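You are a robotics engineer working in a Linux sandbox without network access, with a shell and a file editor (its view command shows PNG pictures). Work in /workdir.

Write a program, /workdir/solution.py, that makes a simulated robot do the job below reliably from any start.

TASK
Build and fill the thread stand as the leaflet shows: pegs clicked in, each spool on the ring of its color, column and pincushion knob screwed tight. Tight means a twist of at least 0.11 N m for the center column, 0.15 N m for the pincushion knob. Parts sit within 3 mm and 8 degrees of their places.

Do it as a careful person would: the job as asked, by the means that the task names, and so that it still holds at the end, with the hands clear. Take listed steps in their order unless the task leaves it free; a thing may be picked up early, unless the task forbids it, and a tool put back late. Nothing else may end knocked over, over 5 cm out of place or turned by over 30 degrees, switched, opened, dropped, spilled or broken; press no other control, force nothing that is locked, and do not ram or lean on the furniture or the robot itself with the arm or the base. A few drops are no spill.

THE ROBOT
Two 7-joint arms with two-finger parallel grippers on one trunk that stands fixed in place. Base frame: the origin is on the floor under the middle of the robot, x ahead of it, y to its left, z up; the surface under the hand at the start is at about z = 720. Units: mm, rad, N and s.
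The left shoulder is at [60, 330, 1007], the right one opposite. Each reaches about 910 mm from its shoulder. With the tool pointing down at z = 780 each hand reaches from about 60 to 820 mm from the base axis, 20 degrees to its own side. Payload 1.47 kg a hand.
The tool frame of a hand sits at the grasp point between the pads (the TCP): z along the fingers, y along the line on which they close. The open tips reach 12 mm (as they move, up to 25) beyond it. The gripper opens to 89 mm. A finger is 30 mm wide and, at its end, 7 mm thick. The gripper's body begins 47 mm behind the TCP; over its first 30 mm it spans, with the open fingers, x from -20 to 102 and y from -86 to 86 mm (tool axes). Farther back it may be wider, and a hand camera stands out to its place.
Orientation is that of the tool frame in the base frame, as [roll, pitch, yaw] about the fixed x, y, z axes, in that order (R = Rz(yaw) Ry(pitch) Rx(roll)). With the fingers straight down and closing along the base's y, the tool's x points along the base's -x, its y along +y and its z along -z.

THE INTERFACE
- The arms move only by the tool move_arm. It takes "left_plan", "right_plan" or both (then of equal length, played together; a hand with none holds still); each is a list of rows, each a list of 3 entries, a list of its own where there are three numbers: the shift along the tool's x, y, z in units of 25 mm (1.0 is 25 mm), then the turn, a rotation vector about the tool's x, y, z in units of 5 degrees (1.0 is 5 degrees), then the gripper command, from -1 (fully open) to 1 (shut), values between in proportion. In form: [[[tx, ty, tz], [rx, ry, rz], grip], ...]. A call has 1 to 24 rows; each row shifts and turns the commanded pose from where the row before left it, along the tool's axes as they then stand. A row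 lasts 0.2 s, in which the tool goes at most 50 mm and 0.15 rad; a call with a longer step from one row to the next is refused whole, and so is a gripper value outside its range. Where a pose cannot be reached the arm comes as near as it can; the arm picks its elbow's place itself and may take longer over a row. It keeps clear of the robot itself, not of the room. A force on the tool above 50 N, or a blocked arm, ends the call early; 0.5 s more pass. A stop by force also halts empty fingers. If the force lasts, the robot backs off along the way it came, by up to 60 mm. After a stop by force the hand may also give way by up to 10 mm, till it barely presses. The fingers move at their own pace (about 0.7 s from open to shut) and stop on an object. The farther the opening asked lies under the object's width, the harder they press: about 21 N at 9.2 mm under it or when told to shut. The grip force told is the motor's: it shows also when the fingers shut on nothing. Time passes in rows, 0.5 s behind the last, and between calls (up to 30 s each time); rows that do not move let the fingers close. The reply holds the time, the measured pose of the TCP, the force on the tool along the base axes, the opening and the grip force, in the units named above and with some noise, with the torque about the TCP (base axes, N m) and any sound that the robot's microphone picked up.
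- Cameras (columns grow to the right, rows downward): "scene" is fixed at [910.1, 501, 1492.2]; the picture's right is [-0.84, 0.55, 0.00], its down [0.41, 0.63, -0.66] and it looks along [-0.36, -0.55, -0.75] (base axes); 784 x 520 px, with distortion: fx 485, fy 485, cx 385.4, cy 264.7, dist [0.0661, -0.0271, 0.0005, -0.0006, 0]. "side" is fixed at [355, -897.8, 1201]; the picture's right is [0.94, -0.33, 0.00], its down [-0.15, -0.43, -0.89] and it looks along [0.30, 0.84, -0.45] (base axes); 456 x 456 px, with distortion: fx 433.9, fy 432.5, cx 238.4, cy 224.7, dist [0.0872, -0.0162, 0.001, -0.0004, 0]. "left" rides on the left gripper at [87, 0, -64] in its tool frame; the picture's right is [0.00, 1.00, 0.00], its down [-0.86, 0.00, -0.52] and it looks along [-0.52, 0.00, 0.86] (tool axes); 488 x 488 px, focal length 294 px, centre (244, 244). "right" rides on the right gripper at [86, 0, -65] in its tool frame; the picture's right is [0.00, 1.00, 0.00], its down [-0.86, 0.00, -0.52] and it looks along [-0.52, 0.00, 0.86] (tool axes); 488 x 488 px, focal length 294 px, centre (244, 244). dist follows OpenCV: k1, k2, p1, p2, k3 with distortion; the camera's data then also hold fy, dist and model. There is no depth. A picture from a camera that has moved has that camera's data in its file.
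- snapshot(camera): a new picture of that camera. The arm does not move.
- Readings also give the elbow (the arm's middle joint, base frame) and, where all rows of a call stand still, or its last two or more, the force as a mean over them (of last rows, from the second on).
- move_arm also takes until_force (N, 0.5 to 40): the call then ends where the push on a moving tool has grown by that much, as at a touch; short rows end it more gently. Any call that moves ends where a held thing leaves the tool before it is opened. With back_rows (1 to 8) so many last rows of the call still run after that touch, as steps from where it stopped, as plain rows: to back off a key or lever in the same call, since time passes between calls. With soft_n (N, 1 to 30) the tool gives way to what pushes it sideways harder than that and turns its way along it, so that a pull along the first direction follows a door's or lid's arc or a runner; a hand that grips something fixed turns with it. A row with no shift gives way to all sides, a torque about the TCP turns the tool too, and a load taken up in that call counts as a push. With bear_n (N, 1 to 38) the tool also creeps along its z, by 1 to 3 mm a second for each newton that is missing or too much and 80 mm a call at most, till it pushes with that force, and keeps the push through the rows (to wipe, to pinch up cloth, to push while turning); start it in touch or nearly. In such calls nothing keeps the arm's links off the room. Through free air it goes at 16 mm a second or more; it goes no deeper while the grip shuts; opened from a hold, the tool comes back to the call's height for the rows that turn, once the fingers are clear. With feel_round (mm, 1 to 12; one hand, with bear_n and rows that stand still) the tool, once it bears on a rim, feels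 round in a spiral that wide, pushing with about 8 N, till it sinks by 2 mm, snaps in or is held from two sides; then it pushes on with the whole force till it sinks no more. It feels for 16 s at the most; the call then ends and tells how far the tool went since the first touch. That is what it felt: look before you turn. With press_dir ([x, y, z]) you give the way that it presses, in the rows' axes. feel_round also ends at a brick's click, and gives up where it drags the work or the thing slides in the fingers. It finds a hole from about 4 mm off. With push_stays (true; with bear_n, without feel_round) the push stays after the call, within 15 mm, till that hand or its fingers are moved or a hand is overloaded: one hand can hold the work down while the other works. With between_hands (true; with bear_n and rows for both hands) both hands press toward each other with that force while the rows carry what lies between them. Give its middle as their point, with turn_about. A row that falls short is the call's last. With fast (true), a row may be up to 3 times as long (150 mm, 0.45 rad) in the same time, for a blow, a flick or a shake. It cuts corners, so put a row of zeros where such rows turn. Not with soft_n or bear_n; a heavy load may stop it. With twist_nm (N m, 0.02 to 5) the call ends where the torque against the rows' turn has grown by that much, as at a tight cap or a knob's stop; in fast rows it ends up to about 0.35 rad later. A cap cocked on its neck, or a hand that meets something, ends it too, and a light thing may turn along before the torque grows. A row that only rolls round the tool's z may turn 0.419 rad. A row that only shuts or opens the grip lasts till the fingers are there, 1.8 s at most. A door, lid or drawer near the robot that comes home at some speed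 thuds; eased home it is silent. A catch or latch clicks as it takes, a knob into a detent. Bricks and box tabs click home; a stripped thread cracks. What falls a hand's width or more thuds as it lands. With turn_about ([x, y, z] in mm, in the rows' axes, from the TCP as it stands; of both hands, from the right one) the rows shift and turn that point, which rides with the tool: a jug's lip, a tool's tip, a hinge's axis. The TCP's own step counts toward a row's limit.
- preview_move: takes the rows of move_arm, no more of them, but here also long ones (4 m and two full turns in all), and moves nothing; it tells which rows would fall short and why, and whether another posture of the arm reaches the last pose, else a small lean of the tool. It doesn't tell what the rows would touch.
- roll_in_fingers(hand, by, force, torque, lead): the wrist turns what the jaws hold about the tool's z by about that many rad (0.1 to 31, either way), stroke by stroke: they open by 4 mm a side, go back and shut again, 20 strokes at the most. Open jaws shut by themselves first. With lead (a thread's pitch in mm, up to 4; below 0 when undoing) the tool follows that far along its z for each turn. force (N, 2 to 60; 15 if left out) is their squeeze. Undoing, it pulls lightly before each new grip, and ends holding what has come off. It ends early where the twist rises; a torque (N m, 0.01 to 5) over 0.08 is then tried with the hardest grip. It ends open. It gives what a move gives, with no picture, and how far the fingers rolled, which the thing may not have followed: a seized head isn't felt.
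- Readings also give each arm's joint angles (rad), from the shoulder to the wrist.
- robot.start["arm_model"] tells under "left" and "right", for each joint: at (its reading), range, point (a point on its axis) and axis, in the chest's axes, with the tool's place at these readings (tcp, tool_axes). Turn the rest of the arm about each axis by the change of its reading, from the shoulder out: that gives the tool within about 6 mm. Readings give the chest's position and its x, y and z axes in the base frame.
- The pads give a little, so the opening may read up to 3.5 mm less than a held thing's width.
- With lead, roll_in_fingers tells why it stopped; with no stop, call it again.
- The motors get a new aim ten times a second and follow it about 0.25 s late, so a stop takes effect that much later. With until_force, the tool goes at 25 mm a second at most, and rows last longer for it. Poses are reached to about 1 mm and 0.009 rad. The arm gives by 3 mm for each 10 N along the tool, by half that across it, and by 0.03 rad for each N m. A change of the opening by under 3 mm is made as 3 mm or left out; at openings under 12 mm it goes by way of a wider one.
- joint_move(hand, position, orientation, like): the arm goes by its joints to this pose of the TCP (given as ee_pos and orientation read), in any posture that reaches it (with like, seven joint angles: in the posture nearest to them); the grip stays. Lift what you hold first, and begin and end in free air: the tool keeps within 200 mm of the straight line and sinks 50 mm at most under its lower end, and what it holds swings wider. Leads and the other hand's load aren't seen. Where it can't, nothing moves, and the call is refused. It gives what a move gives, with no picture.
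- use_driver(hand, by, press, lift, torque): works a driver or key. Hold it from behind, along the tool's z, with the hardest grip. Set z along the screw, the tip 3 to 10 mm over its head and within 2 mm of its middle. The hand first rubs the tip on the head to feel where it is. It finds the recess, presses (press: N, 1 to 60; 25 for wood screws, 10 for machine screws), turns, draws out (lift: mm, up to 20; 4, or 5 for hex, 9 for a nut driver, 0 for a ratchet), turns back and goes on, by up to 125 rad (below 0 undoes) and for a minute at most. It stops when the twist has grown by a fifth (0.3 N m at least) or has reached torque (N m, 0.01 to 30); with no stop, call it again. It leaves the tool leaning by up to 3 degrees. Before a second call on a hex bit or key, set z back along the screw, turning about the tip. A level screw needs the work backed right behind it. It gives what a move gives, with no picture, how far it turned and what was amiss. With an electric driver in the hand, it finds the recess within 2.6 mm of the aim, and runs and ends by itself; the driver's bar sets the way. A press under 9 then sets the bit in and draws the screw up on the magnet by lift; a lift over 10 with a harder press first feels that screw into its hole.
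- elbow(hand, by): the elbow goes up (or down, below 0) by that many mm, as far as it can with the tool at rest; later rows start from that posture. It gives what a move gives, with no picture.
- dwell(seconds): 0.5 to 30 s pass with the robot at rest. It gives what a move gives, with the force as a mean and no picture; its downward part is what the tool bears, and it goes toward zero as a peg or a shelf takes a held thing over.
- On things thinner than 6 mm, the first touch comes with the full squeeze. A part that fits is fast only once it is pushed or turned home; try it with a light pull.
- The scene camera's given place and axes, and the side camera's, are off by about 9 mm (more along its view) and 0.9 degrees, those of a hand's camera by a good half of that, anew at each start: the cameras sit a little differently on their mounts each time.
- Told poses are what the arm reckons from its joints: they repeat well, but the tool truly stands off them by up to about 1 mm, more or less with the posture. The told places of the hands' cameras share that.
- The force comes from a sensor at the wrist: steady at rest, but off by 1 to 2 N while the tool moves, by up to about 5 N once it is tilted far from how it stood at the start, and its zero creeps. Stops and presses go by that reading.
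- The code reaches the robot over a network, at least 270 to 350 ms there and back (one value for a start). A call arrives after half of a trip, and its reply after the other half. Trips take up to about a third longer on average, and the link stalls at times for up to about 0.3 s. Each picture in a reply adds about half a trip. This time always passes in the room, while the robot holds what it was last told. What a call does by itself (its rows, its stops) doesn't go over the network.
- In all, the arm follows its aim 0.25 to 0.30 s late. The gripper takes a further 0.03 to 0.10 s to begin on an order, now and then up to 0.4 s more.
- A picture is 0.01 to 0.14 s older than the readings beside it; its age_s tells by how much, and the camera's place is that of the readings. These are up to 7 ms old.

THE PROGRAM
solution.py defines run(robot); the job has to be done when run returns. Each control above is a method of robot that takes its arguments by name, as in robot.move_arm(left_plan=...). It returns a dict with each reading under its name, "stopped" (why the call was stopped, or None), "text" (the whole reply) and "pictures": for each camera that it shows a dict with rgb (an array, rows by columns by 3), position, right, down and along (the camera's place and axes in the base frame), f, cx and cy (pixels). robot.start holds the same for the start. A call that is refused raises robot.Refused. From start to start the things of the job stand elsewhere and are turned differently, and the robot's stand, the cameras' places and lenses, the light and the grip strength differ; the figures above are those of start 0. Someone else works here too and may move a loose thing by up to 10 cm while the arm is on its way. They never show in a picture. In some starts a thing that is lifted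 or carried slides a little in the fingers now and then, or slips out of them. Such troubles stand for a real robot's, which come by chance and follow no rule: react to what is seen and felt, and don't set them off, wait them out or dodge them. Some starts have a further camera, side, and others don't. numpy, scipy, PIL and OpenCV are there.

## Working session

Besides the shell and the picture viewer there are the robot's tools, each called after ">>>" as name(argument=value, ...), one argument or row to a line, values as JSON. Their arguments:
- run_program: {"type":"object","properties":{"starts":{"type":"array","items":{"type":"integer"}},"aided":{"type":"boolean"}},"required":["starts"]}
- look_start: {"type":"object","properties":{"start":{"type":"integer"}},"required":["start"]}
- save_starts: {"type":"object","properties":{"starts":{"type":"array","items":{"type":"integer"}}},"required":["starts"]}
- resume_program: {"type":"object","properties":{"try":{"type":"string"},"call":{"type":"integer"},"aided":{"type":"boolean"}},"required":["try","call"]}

Start 0 reads:
clock: 0.0
left_ee_pos: [447.4, 118.9, 1012.8]
left_orientation: [-3.142, 0.0, -3.141]
left_ft_force: [0.0, 0.0, 0.0]
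left_wrist_torque: [0.0, 0.0, 0.0]
left_gripper_width: 88.8
left_grip_force: 0.2
left_joint angles: [0.712, -0.124, -0.202, 2.042, -0.026, 1.22, -2.621]
left_elbow: [78.0, 328.0, 1303.9]
right_ee_pos: [414.2, -206.7, 1037.7]
right_orientation: [-3.141, -0.002, 3.133]
right_ft_force: [0.0, 0.0, 0.0]
right_wrist_torque: [0.0, 0.0, 0.0]
right_gripper_width: 88.8
right_grip_force: 0.1
right_joint angles: [1.398, -0.579, -0.834, 2.168, -0.422, 1.405, -2.407]
right_elbow: [76.0, -466.1, 1271.0]
chest position: [0.4, 0.0, 1006.9]
chest axes: [[1.0, -0.0004, 0.0], [0.0004, 1.0, 0.0], [0.0, 0.0, 1.0]]
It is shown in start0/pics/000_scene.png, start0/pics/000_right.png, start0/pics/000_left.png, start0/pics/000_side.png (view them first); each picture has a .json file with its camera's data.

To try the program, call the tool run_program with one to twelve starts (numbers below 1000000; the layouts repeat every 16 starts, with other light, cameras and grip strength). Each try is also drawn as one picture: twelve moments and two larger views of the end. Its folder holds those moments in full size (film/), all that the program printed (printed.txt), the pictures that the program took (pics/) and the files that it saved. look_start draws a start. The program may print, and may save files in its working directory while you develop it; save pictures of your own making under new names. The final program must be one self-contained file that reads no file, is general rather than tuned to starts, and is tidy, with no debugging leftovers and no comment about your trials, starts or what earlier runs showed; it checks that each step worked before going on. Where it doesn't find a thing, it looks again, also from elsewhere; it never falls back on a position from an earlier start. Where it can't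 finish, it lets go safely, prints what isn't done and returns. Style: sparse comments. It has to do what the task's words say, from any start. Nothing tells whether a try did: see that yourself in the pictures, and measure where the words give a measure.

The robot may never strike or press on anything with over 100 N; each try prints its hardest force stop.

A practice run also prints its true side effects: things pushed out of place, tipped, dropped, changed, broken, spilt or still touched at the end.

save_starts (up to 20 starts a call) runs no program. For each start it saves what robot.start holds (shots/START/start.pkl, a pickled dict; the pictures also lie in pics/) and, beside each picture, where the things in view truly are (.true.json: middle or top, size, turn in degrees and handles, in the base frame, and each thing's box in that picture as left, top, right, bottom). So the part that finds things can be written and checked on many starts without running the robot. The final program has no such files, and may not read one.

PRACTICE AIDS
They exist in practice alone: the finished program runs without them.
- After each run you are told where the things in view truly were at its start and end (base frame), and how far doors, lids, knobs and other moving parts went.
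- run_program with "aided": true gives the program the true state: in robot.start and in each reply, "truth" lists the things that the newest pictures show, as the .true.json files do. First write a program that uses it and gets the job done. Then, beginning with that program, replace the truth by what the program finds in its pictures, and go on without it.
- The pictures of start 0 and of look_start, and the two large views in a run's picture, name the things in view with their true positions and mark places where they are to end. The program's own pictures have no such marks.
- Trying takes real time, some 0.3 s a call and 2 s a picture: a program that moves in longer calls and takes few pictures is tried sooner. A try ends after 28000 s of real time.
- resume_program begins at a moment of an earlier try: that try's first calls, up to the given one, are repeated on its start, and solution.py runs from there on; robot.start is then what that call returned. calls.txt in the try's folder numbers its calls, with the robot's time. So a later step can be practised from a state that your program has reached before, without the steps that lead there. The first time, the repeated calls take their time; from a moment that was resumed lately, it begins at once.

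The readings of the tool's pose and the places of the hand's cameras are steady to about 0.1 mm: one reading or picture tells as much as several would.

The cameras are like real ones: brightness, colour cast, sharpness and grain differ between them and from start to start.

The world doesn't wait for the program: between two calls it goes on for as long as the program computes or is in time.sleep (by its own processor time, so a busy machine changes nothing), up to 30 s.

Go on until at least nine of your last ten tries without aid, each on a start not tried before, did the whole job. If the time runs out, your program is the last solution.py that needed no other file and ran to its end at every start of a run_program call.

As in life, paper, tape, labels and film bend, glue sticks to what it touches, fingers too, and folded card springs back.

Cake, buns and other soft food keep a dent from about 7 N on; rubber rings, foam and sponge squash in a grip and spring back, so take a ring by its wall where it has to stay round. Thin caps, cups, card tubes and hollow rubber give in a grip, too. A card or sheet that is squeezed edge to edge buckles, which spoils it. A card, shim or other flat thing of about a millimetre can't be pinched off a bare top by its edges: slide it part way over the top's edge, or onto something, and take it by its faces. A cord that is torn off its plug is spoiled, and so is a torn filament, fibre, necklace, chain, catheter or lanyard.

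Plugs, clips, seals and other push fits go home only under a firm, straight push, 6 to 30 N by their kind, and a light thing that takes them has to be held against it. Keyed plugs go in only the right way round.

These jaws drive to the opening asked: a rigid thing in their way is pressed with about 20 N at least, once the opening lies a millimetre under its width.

```bash
cd /workdir; ls -laR . | head -60; cat start0/pics/*.json
```

```text
.:
total 16
drwxr-xr-x  4 agent agent 4096 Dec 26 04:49 .
drwxr-xr-x 22 root  root  4096 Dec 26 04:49 ..
drwxr-xr-x  2 agent agent 4096 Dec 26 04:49 pics
drwxr-xr-x  3 agent agent 4096 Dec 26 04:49 start0

./pics:
total 8
drwxr-xr-x 2 agent agent 4096 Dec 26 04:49 .
drwxr-xr-x 4 agent agent 4096 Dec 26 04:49 ..

./start0:
total 12
drwxr-xr-x 3 agent agent 4096 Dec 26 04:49 .
drwxr-xr-x 4 agent agent 4096 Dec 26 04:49 ..
drwxr-xr-x 2 agent agent 4096 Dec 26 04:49 pics

./start0/pics:
total 1544
drwxr-xr-x 2 agent agent   4096 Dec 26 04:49 .
drwxr-xr-x 3 agent agent   4096 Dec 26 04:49 ..
-rw-r--r-- 1 agent agent    194 Jan  1  1970 000_left.json
-rw-r--r-- 1 agent agent 325575 Jan  1  1970 000_left.png
-rw-r--r-- 1 agent agent    196 Jan  1  1970 000_right.json
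-rw-r--r-- 1 agent agent 303034 Jan  1  1970 000_right.png
-rw-r--r-- 1 agent agent    274 Jan  1  1970 000_scene.json
-rw-r--r-- 1 agent agent 589257 Jan  1  1970 000_scene.png
-rw-r--r-- 1 agent agent    275 Jan  1  1970 000_side.json
-rw-r--r-- 1 agent agent 335060 Jan  1  1970 000_side.png
{"position": [359.7, 119.9, 1076.9], "right": [0.0009, 1.0, -0.0024], "down": [0.8557, 0.0004, 0.5176], "along": [0.5176, -0.0026, -0.8557], "f": 293.8, "cx": 244.0, "cy": 244.0, "age_s": 0.047}{"position": [327.0, -206.9, 1101.4], "right": [0.0094, 1.0, -0.0017], "down": [0.8567, -0.0071, 0.5159], "along": [0.5159, -0.0064, -0.8567], "f": 293.8, "cx": 244.0, "cy": 244.0, "age_s": 0.037}{"position": [910.1, 501.0, 1492.2], "right": [-0.8364, 0.5481, 0.0], "down": [0.4102, 0.626, -0.6632], "along": [-0.3635, -0.5547, -0.7485], "f": 485.0, "cx": 385.4, "cy": 264.7, "fy": 485.0, "dist": [0.0661, -0.0271, 0.0005, -0.0006, 0], "model": "radial", "age_s": 0.122}{"position": [355.0, -897.8, 1201.0], "right": [0.9431, -0.3324, 0.0], "down": [-0.1504, -0.4267, -0.8918], "along": [0.2964, 0.8411, -0.4525], "f": 433.9, "cx": 238.4, "cy": 224.7, "fy": 432.5, "dist": [0.0872, -0.0162, 0.001, -0.0004, 0], "model": "radial", "age_s": 0.113}
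```

View /workdir/start0/pics/000_scene.png

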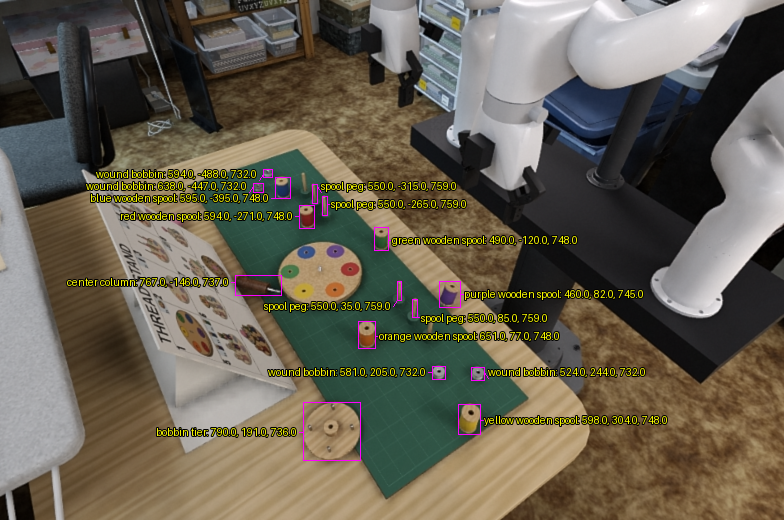

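View /workdir/start0/pics/000_right.png

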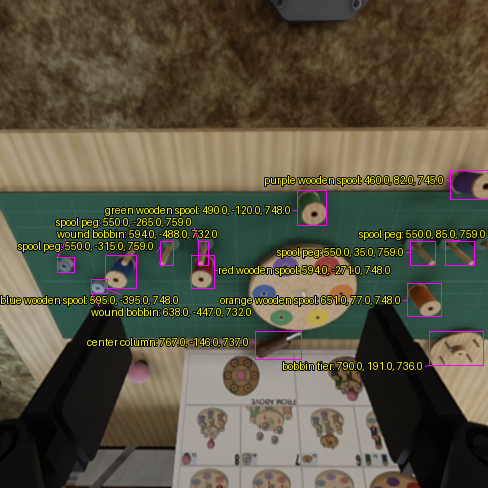

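View /workdir/start0/pics/000_left.png

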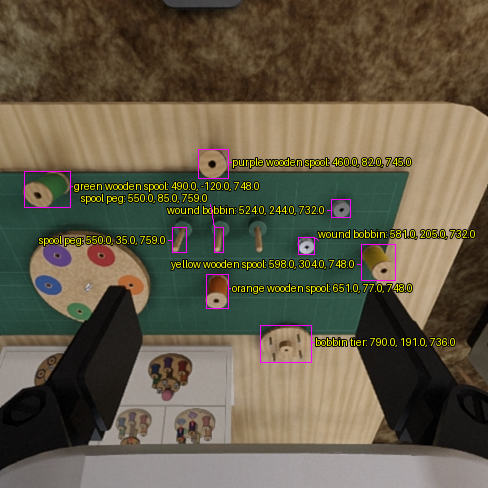

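View /workdir/start0/pics/000_side.png

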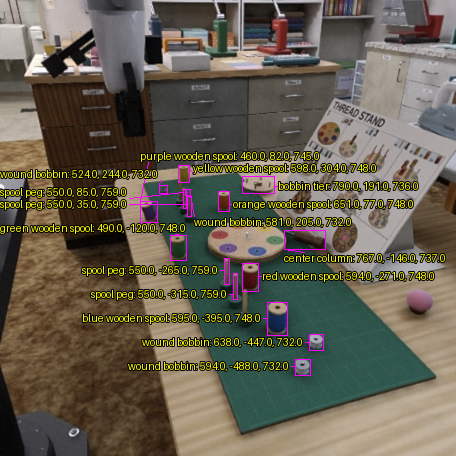

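>>> save_starts(
  starts=[0,1,2,3,4,5,6,7,8,9,10,11,12,13,14,15],
)

```text
shots/0: start.pkl, pics/000_scene.true.json, pics/000_right.true.json, pics/000_left.true.json, pics/000_side.true.json
shots/1: start.pkl, pics/000_scene.true.json, pics/000_right.true.json, pics/000_left.true.json, pics/000_side.true.json
shots/2: start.pkl, pics/000_scene.true.json, pics/000_right.true.json, pics/000_left.true.json, pics/000_side.true.json
shots/3: start.pkl, pics/000_scene.true.json, pics/000_right.true.json, pics/000_left.true.json, pics/000_side.true.json
shots/4: start.pkl, pics/000_scene.true.json, pics/000_right.true.json, pics/000_left.true.json, pics/000_side.true.json
shots/5: start.pkl, pics/000_scene.true.json, pics/000_right.true.json, pics/000_left.true.json, pics/000_side.true.json
shots/6: start.pkl, pics/000_scene.true.json, pics/000_right.true.json, pics/000_left.true.json, pics/000_side.true.json
shots/7: start.pkl, pics/000_scene.true.json, pics/000_right.true.json, pics/000_left.true.json, pics/000_side.true.json
shots/8: start.pkl, pics/000_scene.true.json, pics/000_right.true.json, pics/000_left.true.json, pics/000_side.true.json
shots/9: start.pkl, pics/000_scene.true.json, pics/000_right.true.json, pics/000_left.true.json, pics/000_side.true.json
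shots/10: start.pkl, pics/000_scene.true.json, pics/000_right.true.json, pics/000_left.true.json, pics/000_side.true.json
shots/11: start.pkl, pics/000_scene.true.json, pics/000_right.true.json, pics/000_left.true.json, pics/000_side.true.json
shots/12: start.pkl, pics/000_scene.true.json, pics/000_right.true.json, pics/000_left.true.json, pics/000_side.true.json
shots/13: start.pkl, pics/000_scene.true.json, pics/000_right.true.json, pics/000_left.true.json, pics/000_side.true.json
shots/14: start.pkl, pics/000_scene.true.json, pics/000_right.true.json, pics/000_left.true.json, pics/000_side.true.json
shots/15: start.pkl, pics/000_scene.true.json, pics/000_right.true.json, pics/000_left.true.json, pics/000_side.true.json
```

```bash
cd /workdir; nproc; free -g; python3 -c "import numpy, scipy, cv2, PIL, sys; print(sys.version, numpy.__version__, scipy.__version__, cv2.__version__, PIL.__version__)"; pip list 2>/dev/null | head -50
```

```text
2
               total        used        free      shared  buff/cache   available
Mem:               3           0           3           0           0           3
Swap:              0           0           0
3.13.15 (main, Aug  5 2026, 12:25:43) [GCC 15.3.0] 2.3.5 1.16.1 4.12.0 12.3.0
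```

```bash
cd /workdir; ls shots/0 shots/0/pics; cat shots/0/pics/000_scene.true.json; echo; cat shots/0/pics/000_left.true.json; echo; python3 -c "
import pickle
d=pickle.load(open('shots/0/start.pkl','rb'))
for k,v in d.items():
    if k=='pictures':
        for c,p in v.items(): print(c,{a:(b if a!='rgb' else b.shape) for a,b in p.items()})
    else: print(k,':',v)
"
```

```text
shots/0:
pics
start.pkl

shots/0/pics:
000_left.json
000_left.png
000_left.true.json
000_right.json
000_right.png
000_right.true.json
000_scene.json
000_scene.png
000_scene.true.json
000_side.json
000_side.png
000_side.true.json
{"time_s": 0.0, "things": [{"name": "red wooden spool", "centre": [594.0, -271.0, 748.0], "size": [30.0, 30.0, 44.0], "yaw": 13.0, "tilt": 0, "foot_top_z": [726.0, 770.0], "box": [299, 205, 314, 228]}, {"name": "orange wooden spool", "centre": [651.0, 77.0, 748.0], "size": [30.0, 30.0, 44.0], "yaw": -70.0, "tilt": 0, "foot_top_z": [726.0, 770.0], "box": [358, 321, 375, 348]}, {"name": "yellow wooden spool", "centre": [598.0, 304.0, 748.0], "size": [30.0, 30.0, 44.0], "yaw": -108.0, "tilt": 0, "foot_top_z": [726.0, 770.0], "box": [458, 404, 480, 434]}, {"name": "green wooden spool", "centre": [490.0, -120.0, 748.0], "size": [30.0, 30.0, 44.0], "yaw": 53.0, "tilt": 0, "foot_top_z": [726.0, 770.0], "box": [374, 227, 388, 250]}, {"name": "blue wooden spool", "centre": [595.0, -395.0, 748.0], "size": [30.0, 30.0, 44.0], "yaw": -180.0, "tilt": 0, "foot_top_z": [726.0, 770.0], "box": [275, 177, 290, 198]}, {"name": "purple wooden spool", "centre": [460.0, 82.0, 745.0], "size": [30.0, 30.0, 44.0], "yaw": 138.0, "tilt": 13, "foot_top_z": [719.0, 771.0], "box": [439, 281, 460, 307]}, {"name": "bobbin tier", "centre": [790.0, 191.0, 736.0], "size": [92.0, 92.0, 23.0], "yaw": 11.0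, "tilt": 6, "foot_top_z": [719.0, 753.0], "box": [303, 402, 360, 460]}, {"name": "wound bobbin", "centre": [524.0, 244.0, 732.0], "size": [21.0, 21.0, 12.0], "yaw": 175.0, "tilt": 0, "foot_top_z": [726.0, 738.0], "box": [471, 367, 484, 380]}, {"name": "wound bobbin", "centre": [581.0, 205.0, 732.0], "size": [21.0, 21.0, 12.0], "yaw": -89.0, "tilt": 0, "foot_top_z": [726.0, 738.0], "box": [432, 366, 445, 379]}, {"name": "wound bobbin", "centre": [594.0, -488.0, 732.0], "size": [21.0, 21.0, 12.0], "yaw": 107.0, "tilt": 0, "foot_top_z": [726.0, 738.0], "box": [263, 169, 272, 177]}, {"name": "wound bobbin", "centre": [638.0, -447.0, 732.0], "size": [21.0, 21.0, 12.0], "yaw": 51.0, "tilt": 0, "foot_top_z": [726.0, 738.0], "box": [253, 183, 263, 192]}, {"name": "center column", "centre": [767.0, -146.0, 737.0], "size": [26.0, 26.0, 94.0], "yaw": -130.0, "tilt": 88, "foot_top_z": [721.0, 754.0], "box": [235, 275, 281, 295]}, {"name": "spool peg", "centre": [550.0, 35.0, 759.0], "size": [7.0, 7.0, 66.0], "yaw": 180.0, "tilt": 0, "foot_top_z": [726.0, 792.0], "box": [397, 281, 401, 300]}, {"name": "spool peg", "centre": [550.0, -265.0, 759.0], "size": [7.0, 7.0, 66.0], "yaw": 180.0, "tilt": 0, "foot_top_z": [726.0, 792.0], "box": [322, 196, 327, 215]}, {"name": "spool peg", "centre": [550.0, 85.0, 759.0], "size": [7.0, 7.0, 66.0], "yaw": 180.0, "tilt": 0, "foot_top_z": [726.0, 792.0], "box": [412, 299, 417, 317]}, {"name": "spool peg", "centre": [550.0, -315.0, 759.0], "size": [7.0, 7.0, 66.0], "yaw": 180.0, "tilt": 0, "foot_top_z": [726.0, 792.0], "box": [312, 184, 317, 203]}]}
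{"time_s": 0.0, "things": [{"name": "red wooden spool", "centre": [594.0, -271.0, 748.0], "size": [30.0, 30.0, 44.0], "yaw": 13.0, "tilt": 0, "foot_top_z": [726.0, 770.0]}, {"name": "orange wooden spool", "centre": [651.0, 77.0, 748.0], "size": [30.0, 30.0, 44.0], "yaw": -70.0, "tilt": 0, "foot_top_z": [726.0, 770.0], "box": [206, 274, 228, 308]}, {"name": "yellow wooden spool", "centre": [598.0, 304.0, 748.0], "size": [30.0, 30.0, 44.0], "yaw": -108.0, "tilt": 0, "foot_top_z": [726.0, 770.0], "box": [361, 244, 395, 280]}, {"name": "green wooden spool", "centre": [490.0, -120.0, 748.0], "size": [30.0, 30.0, 44.0], "yaw": 53.0, "tilt": 0, "foot_top_z": [726.0, 770.0], "box": [24, 171, 70, 207]}, {"name": "blue wooden spool", "centre": [595.0, -395.0, 748.0], "size": [30.0, 30.0, 44.0], "yaw": -180.0, "tilt": 0, "foot_top_z": [726.0, 770.0]}, {"name": "purple wooden spool", "centre": [460.0, 82.0, 745.0], "size": [30.0, 30.0, 44.0], "yaw": 138.0, "tilt": 13, "foot_top_z": [719.0, 771.0], "box": [198, 149, 228, 178]}, {"name": "bobbin tier", "centre": [790.0, 191.0, 736.0], "size": [92.0, 92.0, 23.0], "yaw": 11.0, "tilt": 6, "foot_top_z": [719.0, 753.0], "box": [260, 325, 311, 362]}, {"name": "wound bobbin", "centre": [524.0, 244.0, 732.0], "size": [21.0, 21.0, 12.0], "yaw": 175.0, "tilt": 0, "foot_top_z": [726.0, 738.0], "box": [331, 199, 350, 217]}, {"name": "wound bobbin", "centre": [581.0, 205.0, 732.0], "size": [21.0, 21.0, 12.0], "yaw": -89.0, "tilt": 0, "foot_top_z": [726.0, 738.0], "box": [298, 237, 314, 254]}, {"name": "wound bobbin", "centre": [594.0, -488.0, 732.0], "size": [21.0, 21.0, 12.0], "yaw": 107.0, "tilt": 0, "foot_top_z": [726.0, 738.0]}, {"name": "wound bobbin", "centre": [638.0, -447.0, 732.0], "size": [21.0, 21.0, 12.0], "yaw": 51.0, "tilt": 0, "foot_top_z":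 [726.0, 738.0]}, {"name": "center column", "centre": [767.0, -146.0, 737.0], "size": [26.0, 26.0, 94.0], "yaw": -130.0, "tilt": 88, "foot_top_z": [721.0, 754.0]}, {"name": "spool peg", "centre": [550.0, 35.0, 759.0], "size": [7.0, 7.0, 66.0], "yaw": 180.0, "tilt": 0, "foot_top_z": [726.0, 792.0], "box": [172, 227, 186, 252]}, {"name": "spool peg", "centre": [550.0, -265.0, 759.0], "size": [7.0, 7.0, 66.0], "yaw": 180.0, "tilt": 0, "foot_top_z": [726.0, 792.0]}, {"name": "spool peg", "centre": [550.0, 85.0, 759.0], "size": [7.0, 7.0, 66.0], "yaw": 180.0, "tilt": 0, "foot_top_z": [726.0, 792.0], "box": [214, 227, 223, 252]}, {"name": "spool peg", "centre": [550.0, -315.0, 759.0], "size": [7.0, 7.0, 66.0], "yaw": 180.0, "tilt": 0, "foot_top_z": [726.0, 792.0]}]}
stopped : None
text : clock: 0.0
left_ee_pos: [447.4, 118.9, 1012.8]
left_orientation: [-3.142, 0.0, -3.141]
left_ft_force: [0.0, 0.0, 0.0]
left_wrist_torque: [0.0, 0.0, 0.0]
left_gripper_width: 88.8
left_grip_force: 0.2
left_joint angles: [0.712, -0.124, -0.202, 2.042, -0.026, 1.22, -2.621]
left_elbow: [78.0, 328.0, 1303.9]
right_ee_pos: [414.2, -206.7, 1037.7]
right_orientation: [-3.141, -0.002, 3.133]
right_ft_force: [0.0, 0.0, 0.0]
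right_wrist_torque: [0.0, 0.0, 0.0]
right_gripper_width: 88.8
right_grip_force: 0.1
right_joint angles: [1.398, -0.579, -0.834, 2.168, -0.422, 1.405, -2.407]
right_elbow: [76.0, -466.1, 1271.0]
chest position: [0.4, 0.0, 1006.9]
chest axes: [[1.0, -0.0004, 0.0], [0.0004, 1.0, 0.0], [0.0, 0.0, 1.0]]
clock : 0.0
left_ee_pos : [447.4, 118.9, 1012.8]
left_orientation : [-3.142, 0.0, -3.141]
left_ft_force : [0.0, 0.0, 0.0]
left_wrist_torque : [0.0, 0.0, 0.0]
left_gripper_width : 88.8
left_grip_force : 0.2
left_joint angles : [0.712, -0.124, -0.202, 2.042, -0.026, 1.22, -2.621]
left_elbow : [78.0, 328.0, 1303.9]
right_ee_pos : [414.2, -206.7, 1037.7]
right_orientation : [-3.141, -0.002, 3.133]
right_ft_force : [0.0, 0.0, 0.0]
right_wrist_torque : [0.0, 0.0, 0.0]
right_gripper_width : 88.8
right_grip_force : 0.1
right_joint angles : [1.398, -0.579, -0.834, 2.168, -0.422, 1.405, -2.407]
right_elbow : [76.0, -466.1, 1271.0]
chest position : [0.4, 0.0, 1006.9]
chest axes : [[1.0, -0.0004, 0.0], [0.0004, 1.0, 0.0], [0.0, 0.0, 1.0]]
scene {'position': array([ 910.1,  501. , 1492.2]), 'right': array([-0.8364,  0.5481,  0.    ]), 'down': array([ 0.4102,  0.626 , -0.6632]), 'along': array([-0.3635, -0.5547, -0.7485]), 'f': 485.0, 'cx': 385.4, 'cy': 264.7, 'fy': 485.0, 'dist': array([ 0.0661, -0.0271,  0.0005, -0.0006,  0.    ]), 'model': 'radial', 'age_s': 0.122, 'rgb': (520, 784, 3)}
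right {'position': array([ 327. , -206.9, 1101.4]), 'right': array([ 0.0094,  1.    , -0.0017]), 'down': array([ 0.8567, -0.0071,  0.5159]), 'along': array([ 0.5159, -0.0064, -0.8567]), 'f': 293.8, 'cx': 244.0, 'cy': 244.0, 'age_s': 0.037, 'rgb': (488, 488, 3)}
left {'position': array([ 359.7,  119.9, 1076.9]), 'right': array([ 9.0e-04,  1.0e+00, -2.4e-03]), 'down': array([8.557e-01, 4.000e-04, 5.176e-01]), 'along': array([ 0.5176, -0.0026, -0.8557]), 'f': 293.8, 'cx': 244.0, 'cy': 244.0, 'age_s': 0.047, 'rgb': (488, 488, 3)}
side {'position': array([ 355. , -897.8, 1201. ]), 'right': array([ 0.9431, -0.3324,  0.    ]), 'down': array([-0.1504, -0.4267, -0.8918]), 'along': array([ 0.2964,  0.8411, -0.4525]), 'f': 433.9, 'cx': 238.4, 'cy': 224.7, 'fy': 432.5, 'dist': array([ 0.0872, -0.0162,  0.001 , -0.0004,  0.    ]), 'model': 'radial', 'age_s': 0.113, 'rgb': (456, 456, 3)}
arm_model : {'left': {'at': [0.71227, -0.12427, -0.20246, 2.04273, -0.02635, 1.22033, -2.62131], 'range': [[-3.05433, 3.05433], [-2.02458, 2.05949], [-3.05433, 3.05433], [-0.05236, 3.15905], [-3.05433, 3.05433], [-1.65806, 3.10669], [-3.05433, 3.05433]], 'point': [[60.0, 330.0, 0.0], [60.0, 330.0, 0.0], [32.5, 353.7, 290.7], [78.0, 328.4, 297.1], [381.3, 157.0, 252.5], [381.3, 157.0, 252.5], [447.2, 119.2, 155.5]], 'axis': [[0.0, 0.0, -1.0], [0.6535, 0.7569, 0.0], [0.0939, -0.081, -0.9923], [0.4891, 0.8719, -0.0249], [-0.8151, 0.467, 0.3429], [0.4971, 0.8677, -0.0002], [-0.0003, 0.0005, 1.0]], 'slides': [False, False, False, False, False, False, False], 'tcp': [447.3, 119.1, 5.7], 'tool_axes': [[-1.0, -0.0001, -0.0003], [-0.0001, 1.0, -0.0005], [0.0003, -0.0005, -1.0]]}, 'right': {'at': [1.39766, -0.57945, -0.83409, 2.16718, -0.42254, 1.40551, -2.40646], 'range': [[-3.05433, 3.05433], [-2.02458, 2.05949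], [-3.05433, 3.05433], [-0.05236, 3.15905], [-3.05433, 3.05433], [-1.65806, 3.10669], [-3.05433, 3.05433]], 'point': [[60.0, -330.0, 0.0], [60.0, -330.0, 0.0], [32.4, -488.0, 245.2], [75.7, -465.7, 264.5], [358.0, -257.2, 277.4], [358.0, -257.2, 277.4], [414.6, -206.6, 180.4]], 'axis': [[0.0, 0.0, 1.0], [-0.9851, 0.1723, 0.0], [-0.0943, -0.5394, 0.8367], [-0.5551, 0.7262, 0.4056], [0.7367, 0.6556, -0.1656], [-0.6646, 0.7472, 0.0013], [-0.0017, 0.0002, -1.0]], 'slides': [False, False, False, False, False, False, False], 'tcp': [414.4, -206.6, 30.6], 'tool_axes': [[-1.0, 0.0082, 0.0017], [0.0082, 1.0, 0.0002], [-0.0017, 0.0002, -1.0]]}}
```

```bash
cd /workdir; mkdir -p tmp; python3 -c "
import pickle, numpy as np, cv2
from PIL import Image
ims=[]
for s in range(16):
    d=pickle.load(open(f'shots/{s}/start.pkl','rb'))
    print(s,{c:(p['rgb'].shape,p['f'],p['position'].round()) for c,p in d['pictures'].items()}, d['left_ee_pos'], d['right_ee_pos'], d['chest position'])
    im=d['pictures']['scene']['rgb']
    ims.append(cv2.resize(im,(784,520)))
for k in range(4):
    a=ims[4*k:4*k+4]
    Image.fromarray(np.vstack([np.hstack(a[:2]),np.hstack(a[2:])])).save(f'tmp/scenes{k}.png')
"
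```

```text
0 {'scene': ((520, 784, 3), 485.0, array([ 910.,  501., 1492.])), 'right': ((488, 488, 3), 293.8, array([ 327., -207., 1101.])), 'left': ((488, 488, 3), 293.8, array([ 360.,  120., 1077.])), 'side': ((456, 456, 3), 433.9, array([ 355., -898., 1201.]))} [447.4, 118.9, 1012.8] [414.2, -206.7, 1037.7] [0.4, 0.0, 1006.9]
1 {'scene': ((520, 784, 3), 611.4, array([ 870., -769., 1437.])), 'right': ((488, 488, 3), 293.8, array([ 462., -292., 1081.])), 'left': ((488, 488, 3), 293.8, array([ 335.,  193., 1077.])), 'side': ((456, 456, 3), 621.6, array([  250., -1184.,  1412.]))} [420.7, 192.8, 1012.4] [548.6, -292.9, 1016.9] [0.1, 0.2, 1007.1]
2 {'scene': ((520, 784, 3), 671.9, array([1135., -100., 1602.])), 'right': ((488, 488, 3), 293.8, array([ 326., -208., 1086.])), 'left': ((488, 488, 3), 293.8, array([ 359.,  125., 1105.])), 'side': ((456, 456, 3), 621.6, array([-142.,  953., 1141.]))} [446.2, 124.5, 1040.3] [413.7, -207.5, 1021.8] [0.1, -0.0, 1007.0]
3 {'scene': ((520, 784, 3), 585.4, array([ 381.,  594., 1534.])), 'right': ((488, 488, 3), 293.8, array([ 471., -246., 1039.])), 'left': ((488, 488, 3), 293.8, array([ 317.,  227., 1106.])), 'side': ((456, 456, 3), 621.6, array([  107., -1177.,  1313.]))} [402.8, 227.8, 1041.4] [556.2, -246.2, 975.2] [-0.1, 0.2, 1006.9]
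4 {'scene': ((520, 784, 3), 646.1, array([1196., -282., 1559.])), 'right': ((488, 488, 3), 293.8, array([ 297., -260., 1123.])), 'left': ((488, 488, 3), 293.8, array([ 351.,  148., 1079.])), 'side': ((456, 456, 3), 411.3, array([  81.,  642., 1107.]))} [438.0, 147.8, 1014.4] [383.3, -258.8, 1059.3] [0.1, -0.1, 1006.8]
5 {'scene': ((520, 784, 3), 556.4, array([ 453., -673., 1501.])), 'right': ((488, 488, 3), 293.8, array([ 355., -140., 1122.])), 'left': ((488, 488, 3), 293.8, array([ 350.,  152., 1128.])), 'side': ((456, 456, 3), 507.7, array([ 341.,  809., 1092.]))} [437.2, 151.4, 1063.4] [441.7, -138.7, 1058.2] [0.1, 0.0, 1007.2]
6 {'scene': ((520, 784, 3), 695.5, array([ 282., -818., 1589.])), 'right': ((488, 488, 3), 293.8, array([ 236., -631., 1044.])), 'left': ((488, 488, 3), 293.8, array([ 357.,  129., 1042.])), 'side': ((456, 456, 3), 432.5, array([ 391.,  774., 1251.]))} [443.4, 129.1, 977.5] [322.6, -632.2, 979.5] [0.0, -0.0, 1006.9]
7 {'scene': ((520, 784, 3), 691.3, array([ 306., -658., 1933.])), 'right': ((488, 488, 3), 293.8, array([ 298.,  -76., 1134.])), 'left': ((488, 488, 3), 293.8, array([ 331.,  198., 1120.])), 'side': ((456, 456, 3), 503.0, array([   9.,  673., 1133.]))} [417.3, 198.8, 1055.3] [384.0, -77.0, 1070.4] [0.1, -0.1, 1007.0]
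8 {'scene': ((520, 784, 3), 693.3, array([ 139.,  786., 1364.])), 'right': ((488, 488, 3), 293.8, array([ 357., -129., 1103.])), 'left': ((488, 488, 3), 293.8, array([ 329.,  204., 1140.])), 'side': ((456, 456, 3), 495.6, array([  19., -602., 1176.]))} [415.1, 203.2, 1075.1] [444.3, -129.1, 1039.2] [-0.1, 0.0, 1006.9]
9 {'scene': ((520, 784, 3), 649.1, array([1151.,  143., 1588.])), 'right': ((488, 488, 3), 293.8, array([ 346., -166., 1124.])), 'left': ((488, 488, 3), 293.8, array([ 333.,  193., 1093.])), 'side': ((456, 456, 3), 429.2, array([ 297., -861., 1064.]))} [420.5, 193.5, 1028.0] [432.7, -165.5, 1059.5] [0.1, 0.1, 1007.0]
10 {'scene': ((520, 784, 3), 626.9, array([1105., -150., 1665.])), 'right': ((488, 488, 3), 293.8, array([ 358., -124., 1044.])), 'left': ((488, 488, 3), 293.8, array([ 303.,  251., 1124.])), 'side': ((456, 456, 3), 461.1, array([ -21., -814., 1108.]))} [389.3, 250.2, 1059.8] [445.2, -124.5, 979.1] [-0.1, -0.0, 1007.1]
11 {'scene': ((520, 784, 3), 695.5, array([  150., -1029.,  1584.])), 'right': ((488, 488, 3), 293.8, array([ 432., -208., 1029.])), 'left': ((488, 488, 3), 293.8, array([ 352.,  279., 1065.])), 'side': ((456, 456, 3), 387.3, array([ 117.,  806., 1062.]))} [438.7, 280.1, 1000.6] [517.7, -207.5, 965.6] [-0.0, 0.1, 1006.8]
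12 {'scene': ((520, 784, 3), 641.1, array([1179., -527., 1396.])), 'right': ((488, 488, 3), 293.8, array([ 405., -168., 1036.])), 'left': ((488, 488, 3), 293.8, array([ 368.,  194., 1056.])), 'side': ((456, 456, 3), 621.6, array([ 196., 1184., 1126.]))} [455.3, 193.7, 991.6] [490.6, -166.6, 971.7] [0.1, 0.1, 1006.9]
13 {'scene': ((520, 784, 3), 568.3, array([ 375., -800., 1402.])), 'right': ((488, 488, 3), 293.8, array([ 303., -253., 1120.])), 'left': ((488, 488, 3), 293.8, array([ 534.,  236., 1053.])), 'side': ((456, 456, 3), 621.6, array([   38., -1198.,  1089.]))} [620.2, 237.4, 988.3] [387.8, -252.5, 1056.0] [-0.0, 0.1, 1007.0]
14 {'scene': ((520, 784, 3), 513.8, array([ 396., -666., 1614.])), 'right': ((488, 488, 3), 293.8, array([ 335., -193., 1098.])), 'left': ((488, 488, 3), 293.8, array([ 293.,   96., 1133.])), 'side': ((456, 456, 3), 621.6, array([  301., -1303.,  1197.]))} [379.7, 96.0, 1068.5] [421.0, -192.4, 1033.2] [-0.0, -0.0, 1006.9]
15 {'scene': ((520, 784, 3), 667.4, array([1280.,   33., 1483.])), 'right': ((488, 488, 3), 293.8, array([ 370.,  -83., 1031.])), 'left': ((488, 488, 3), 293.8, array([ 331.,  332., 1140.])), 'side': ((456, 456, 3), 621.6, array([  -73., -1001.,  1291.]))} [417.3, 332.6, 1074.9] [455.3, -83.3, 966.2] [0.1, -0.3, 1007.0]
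```

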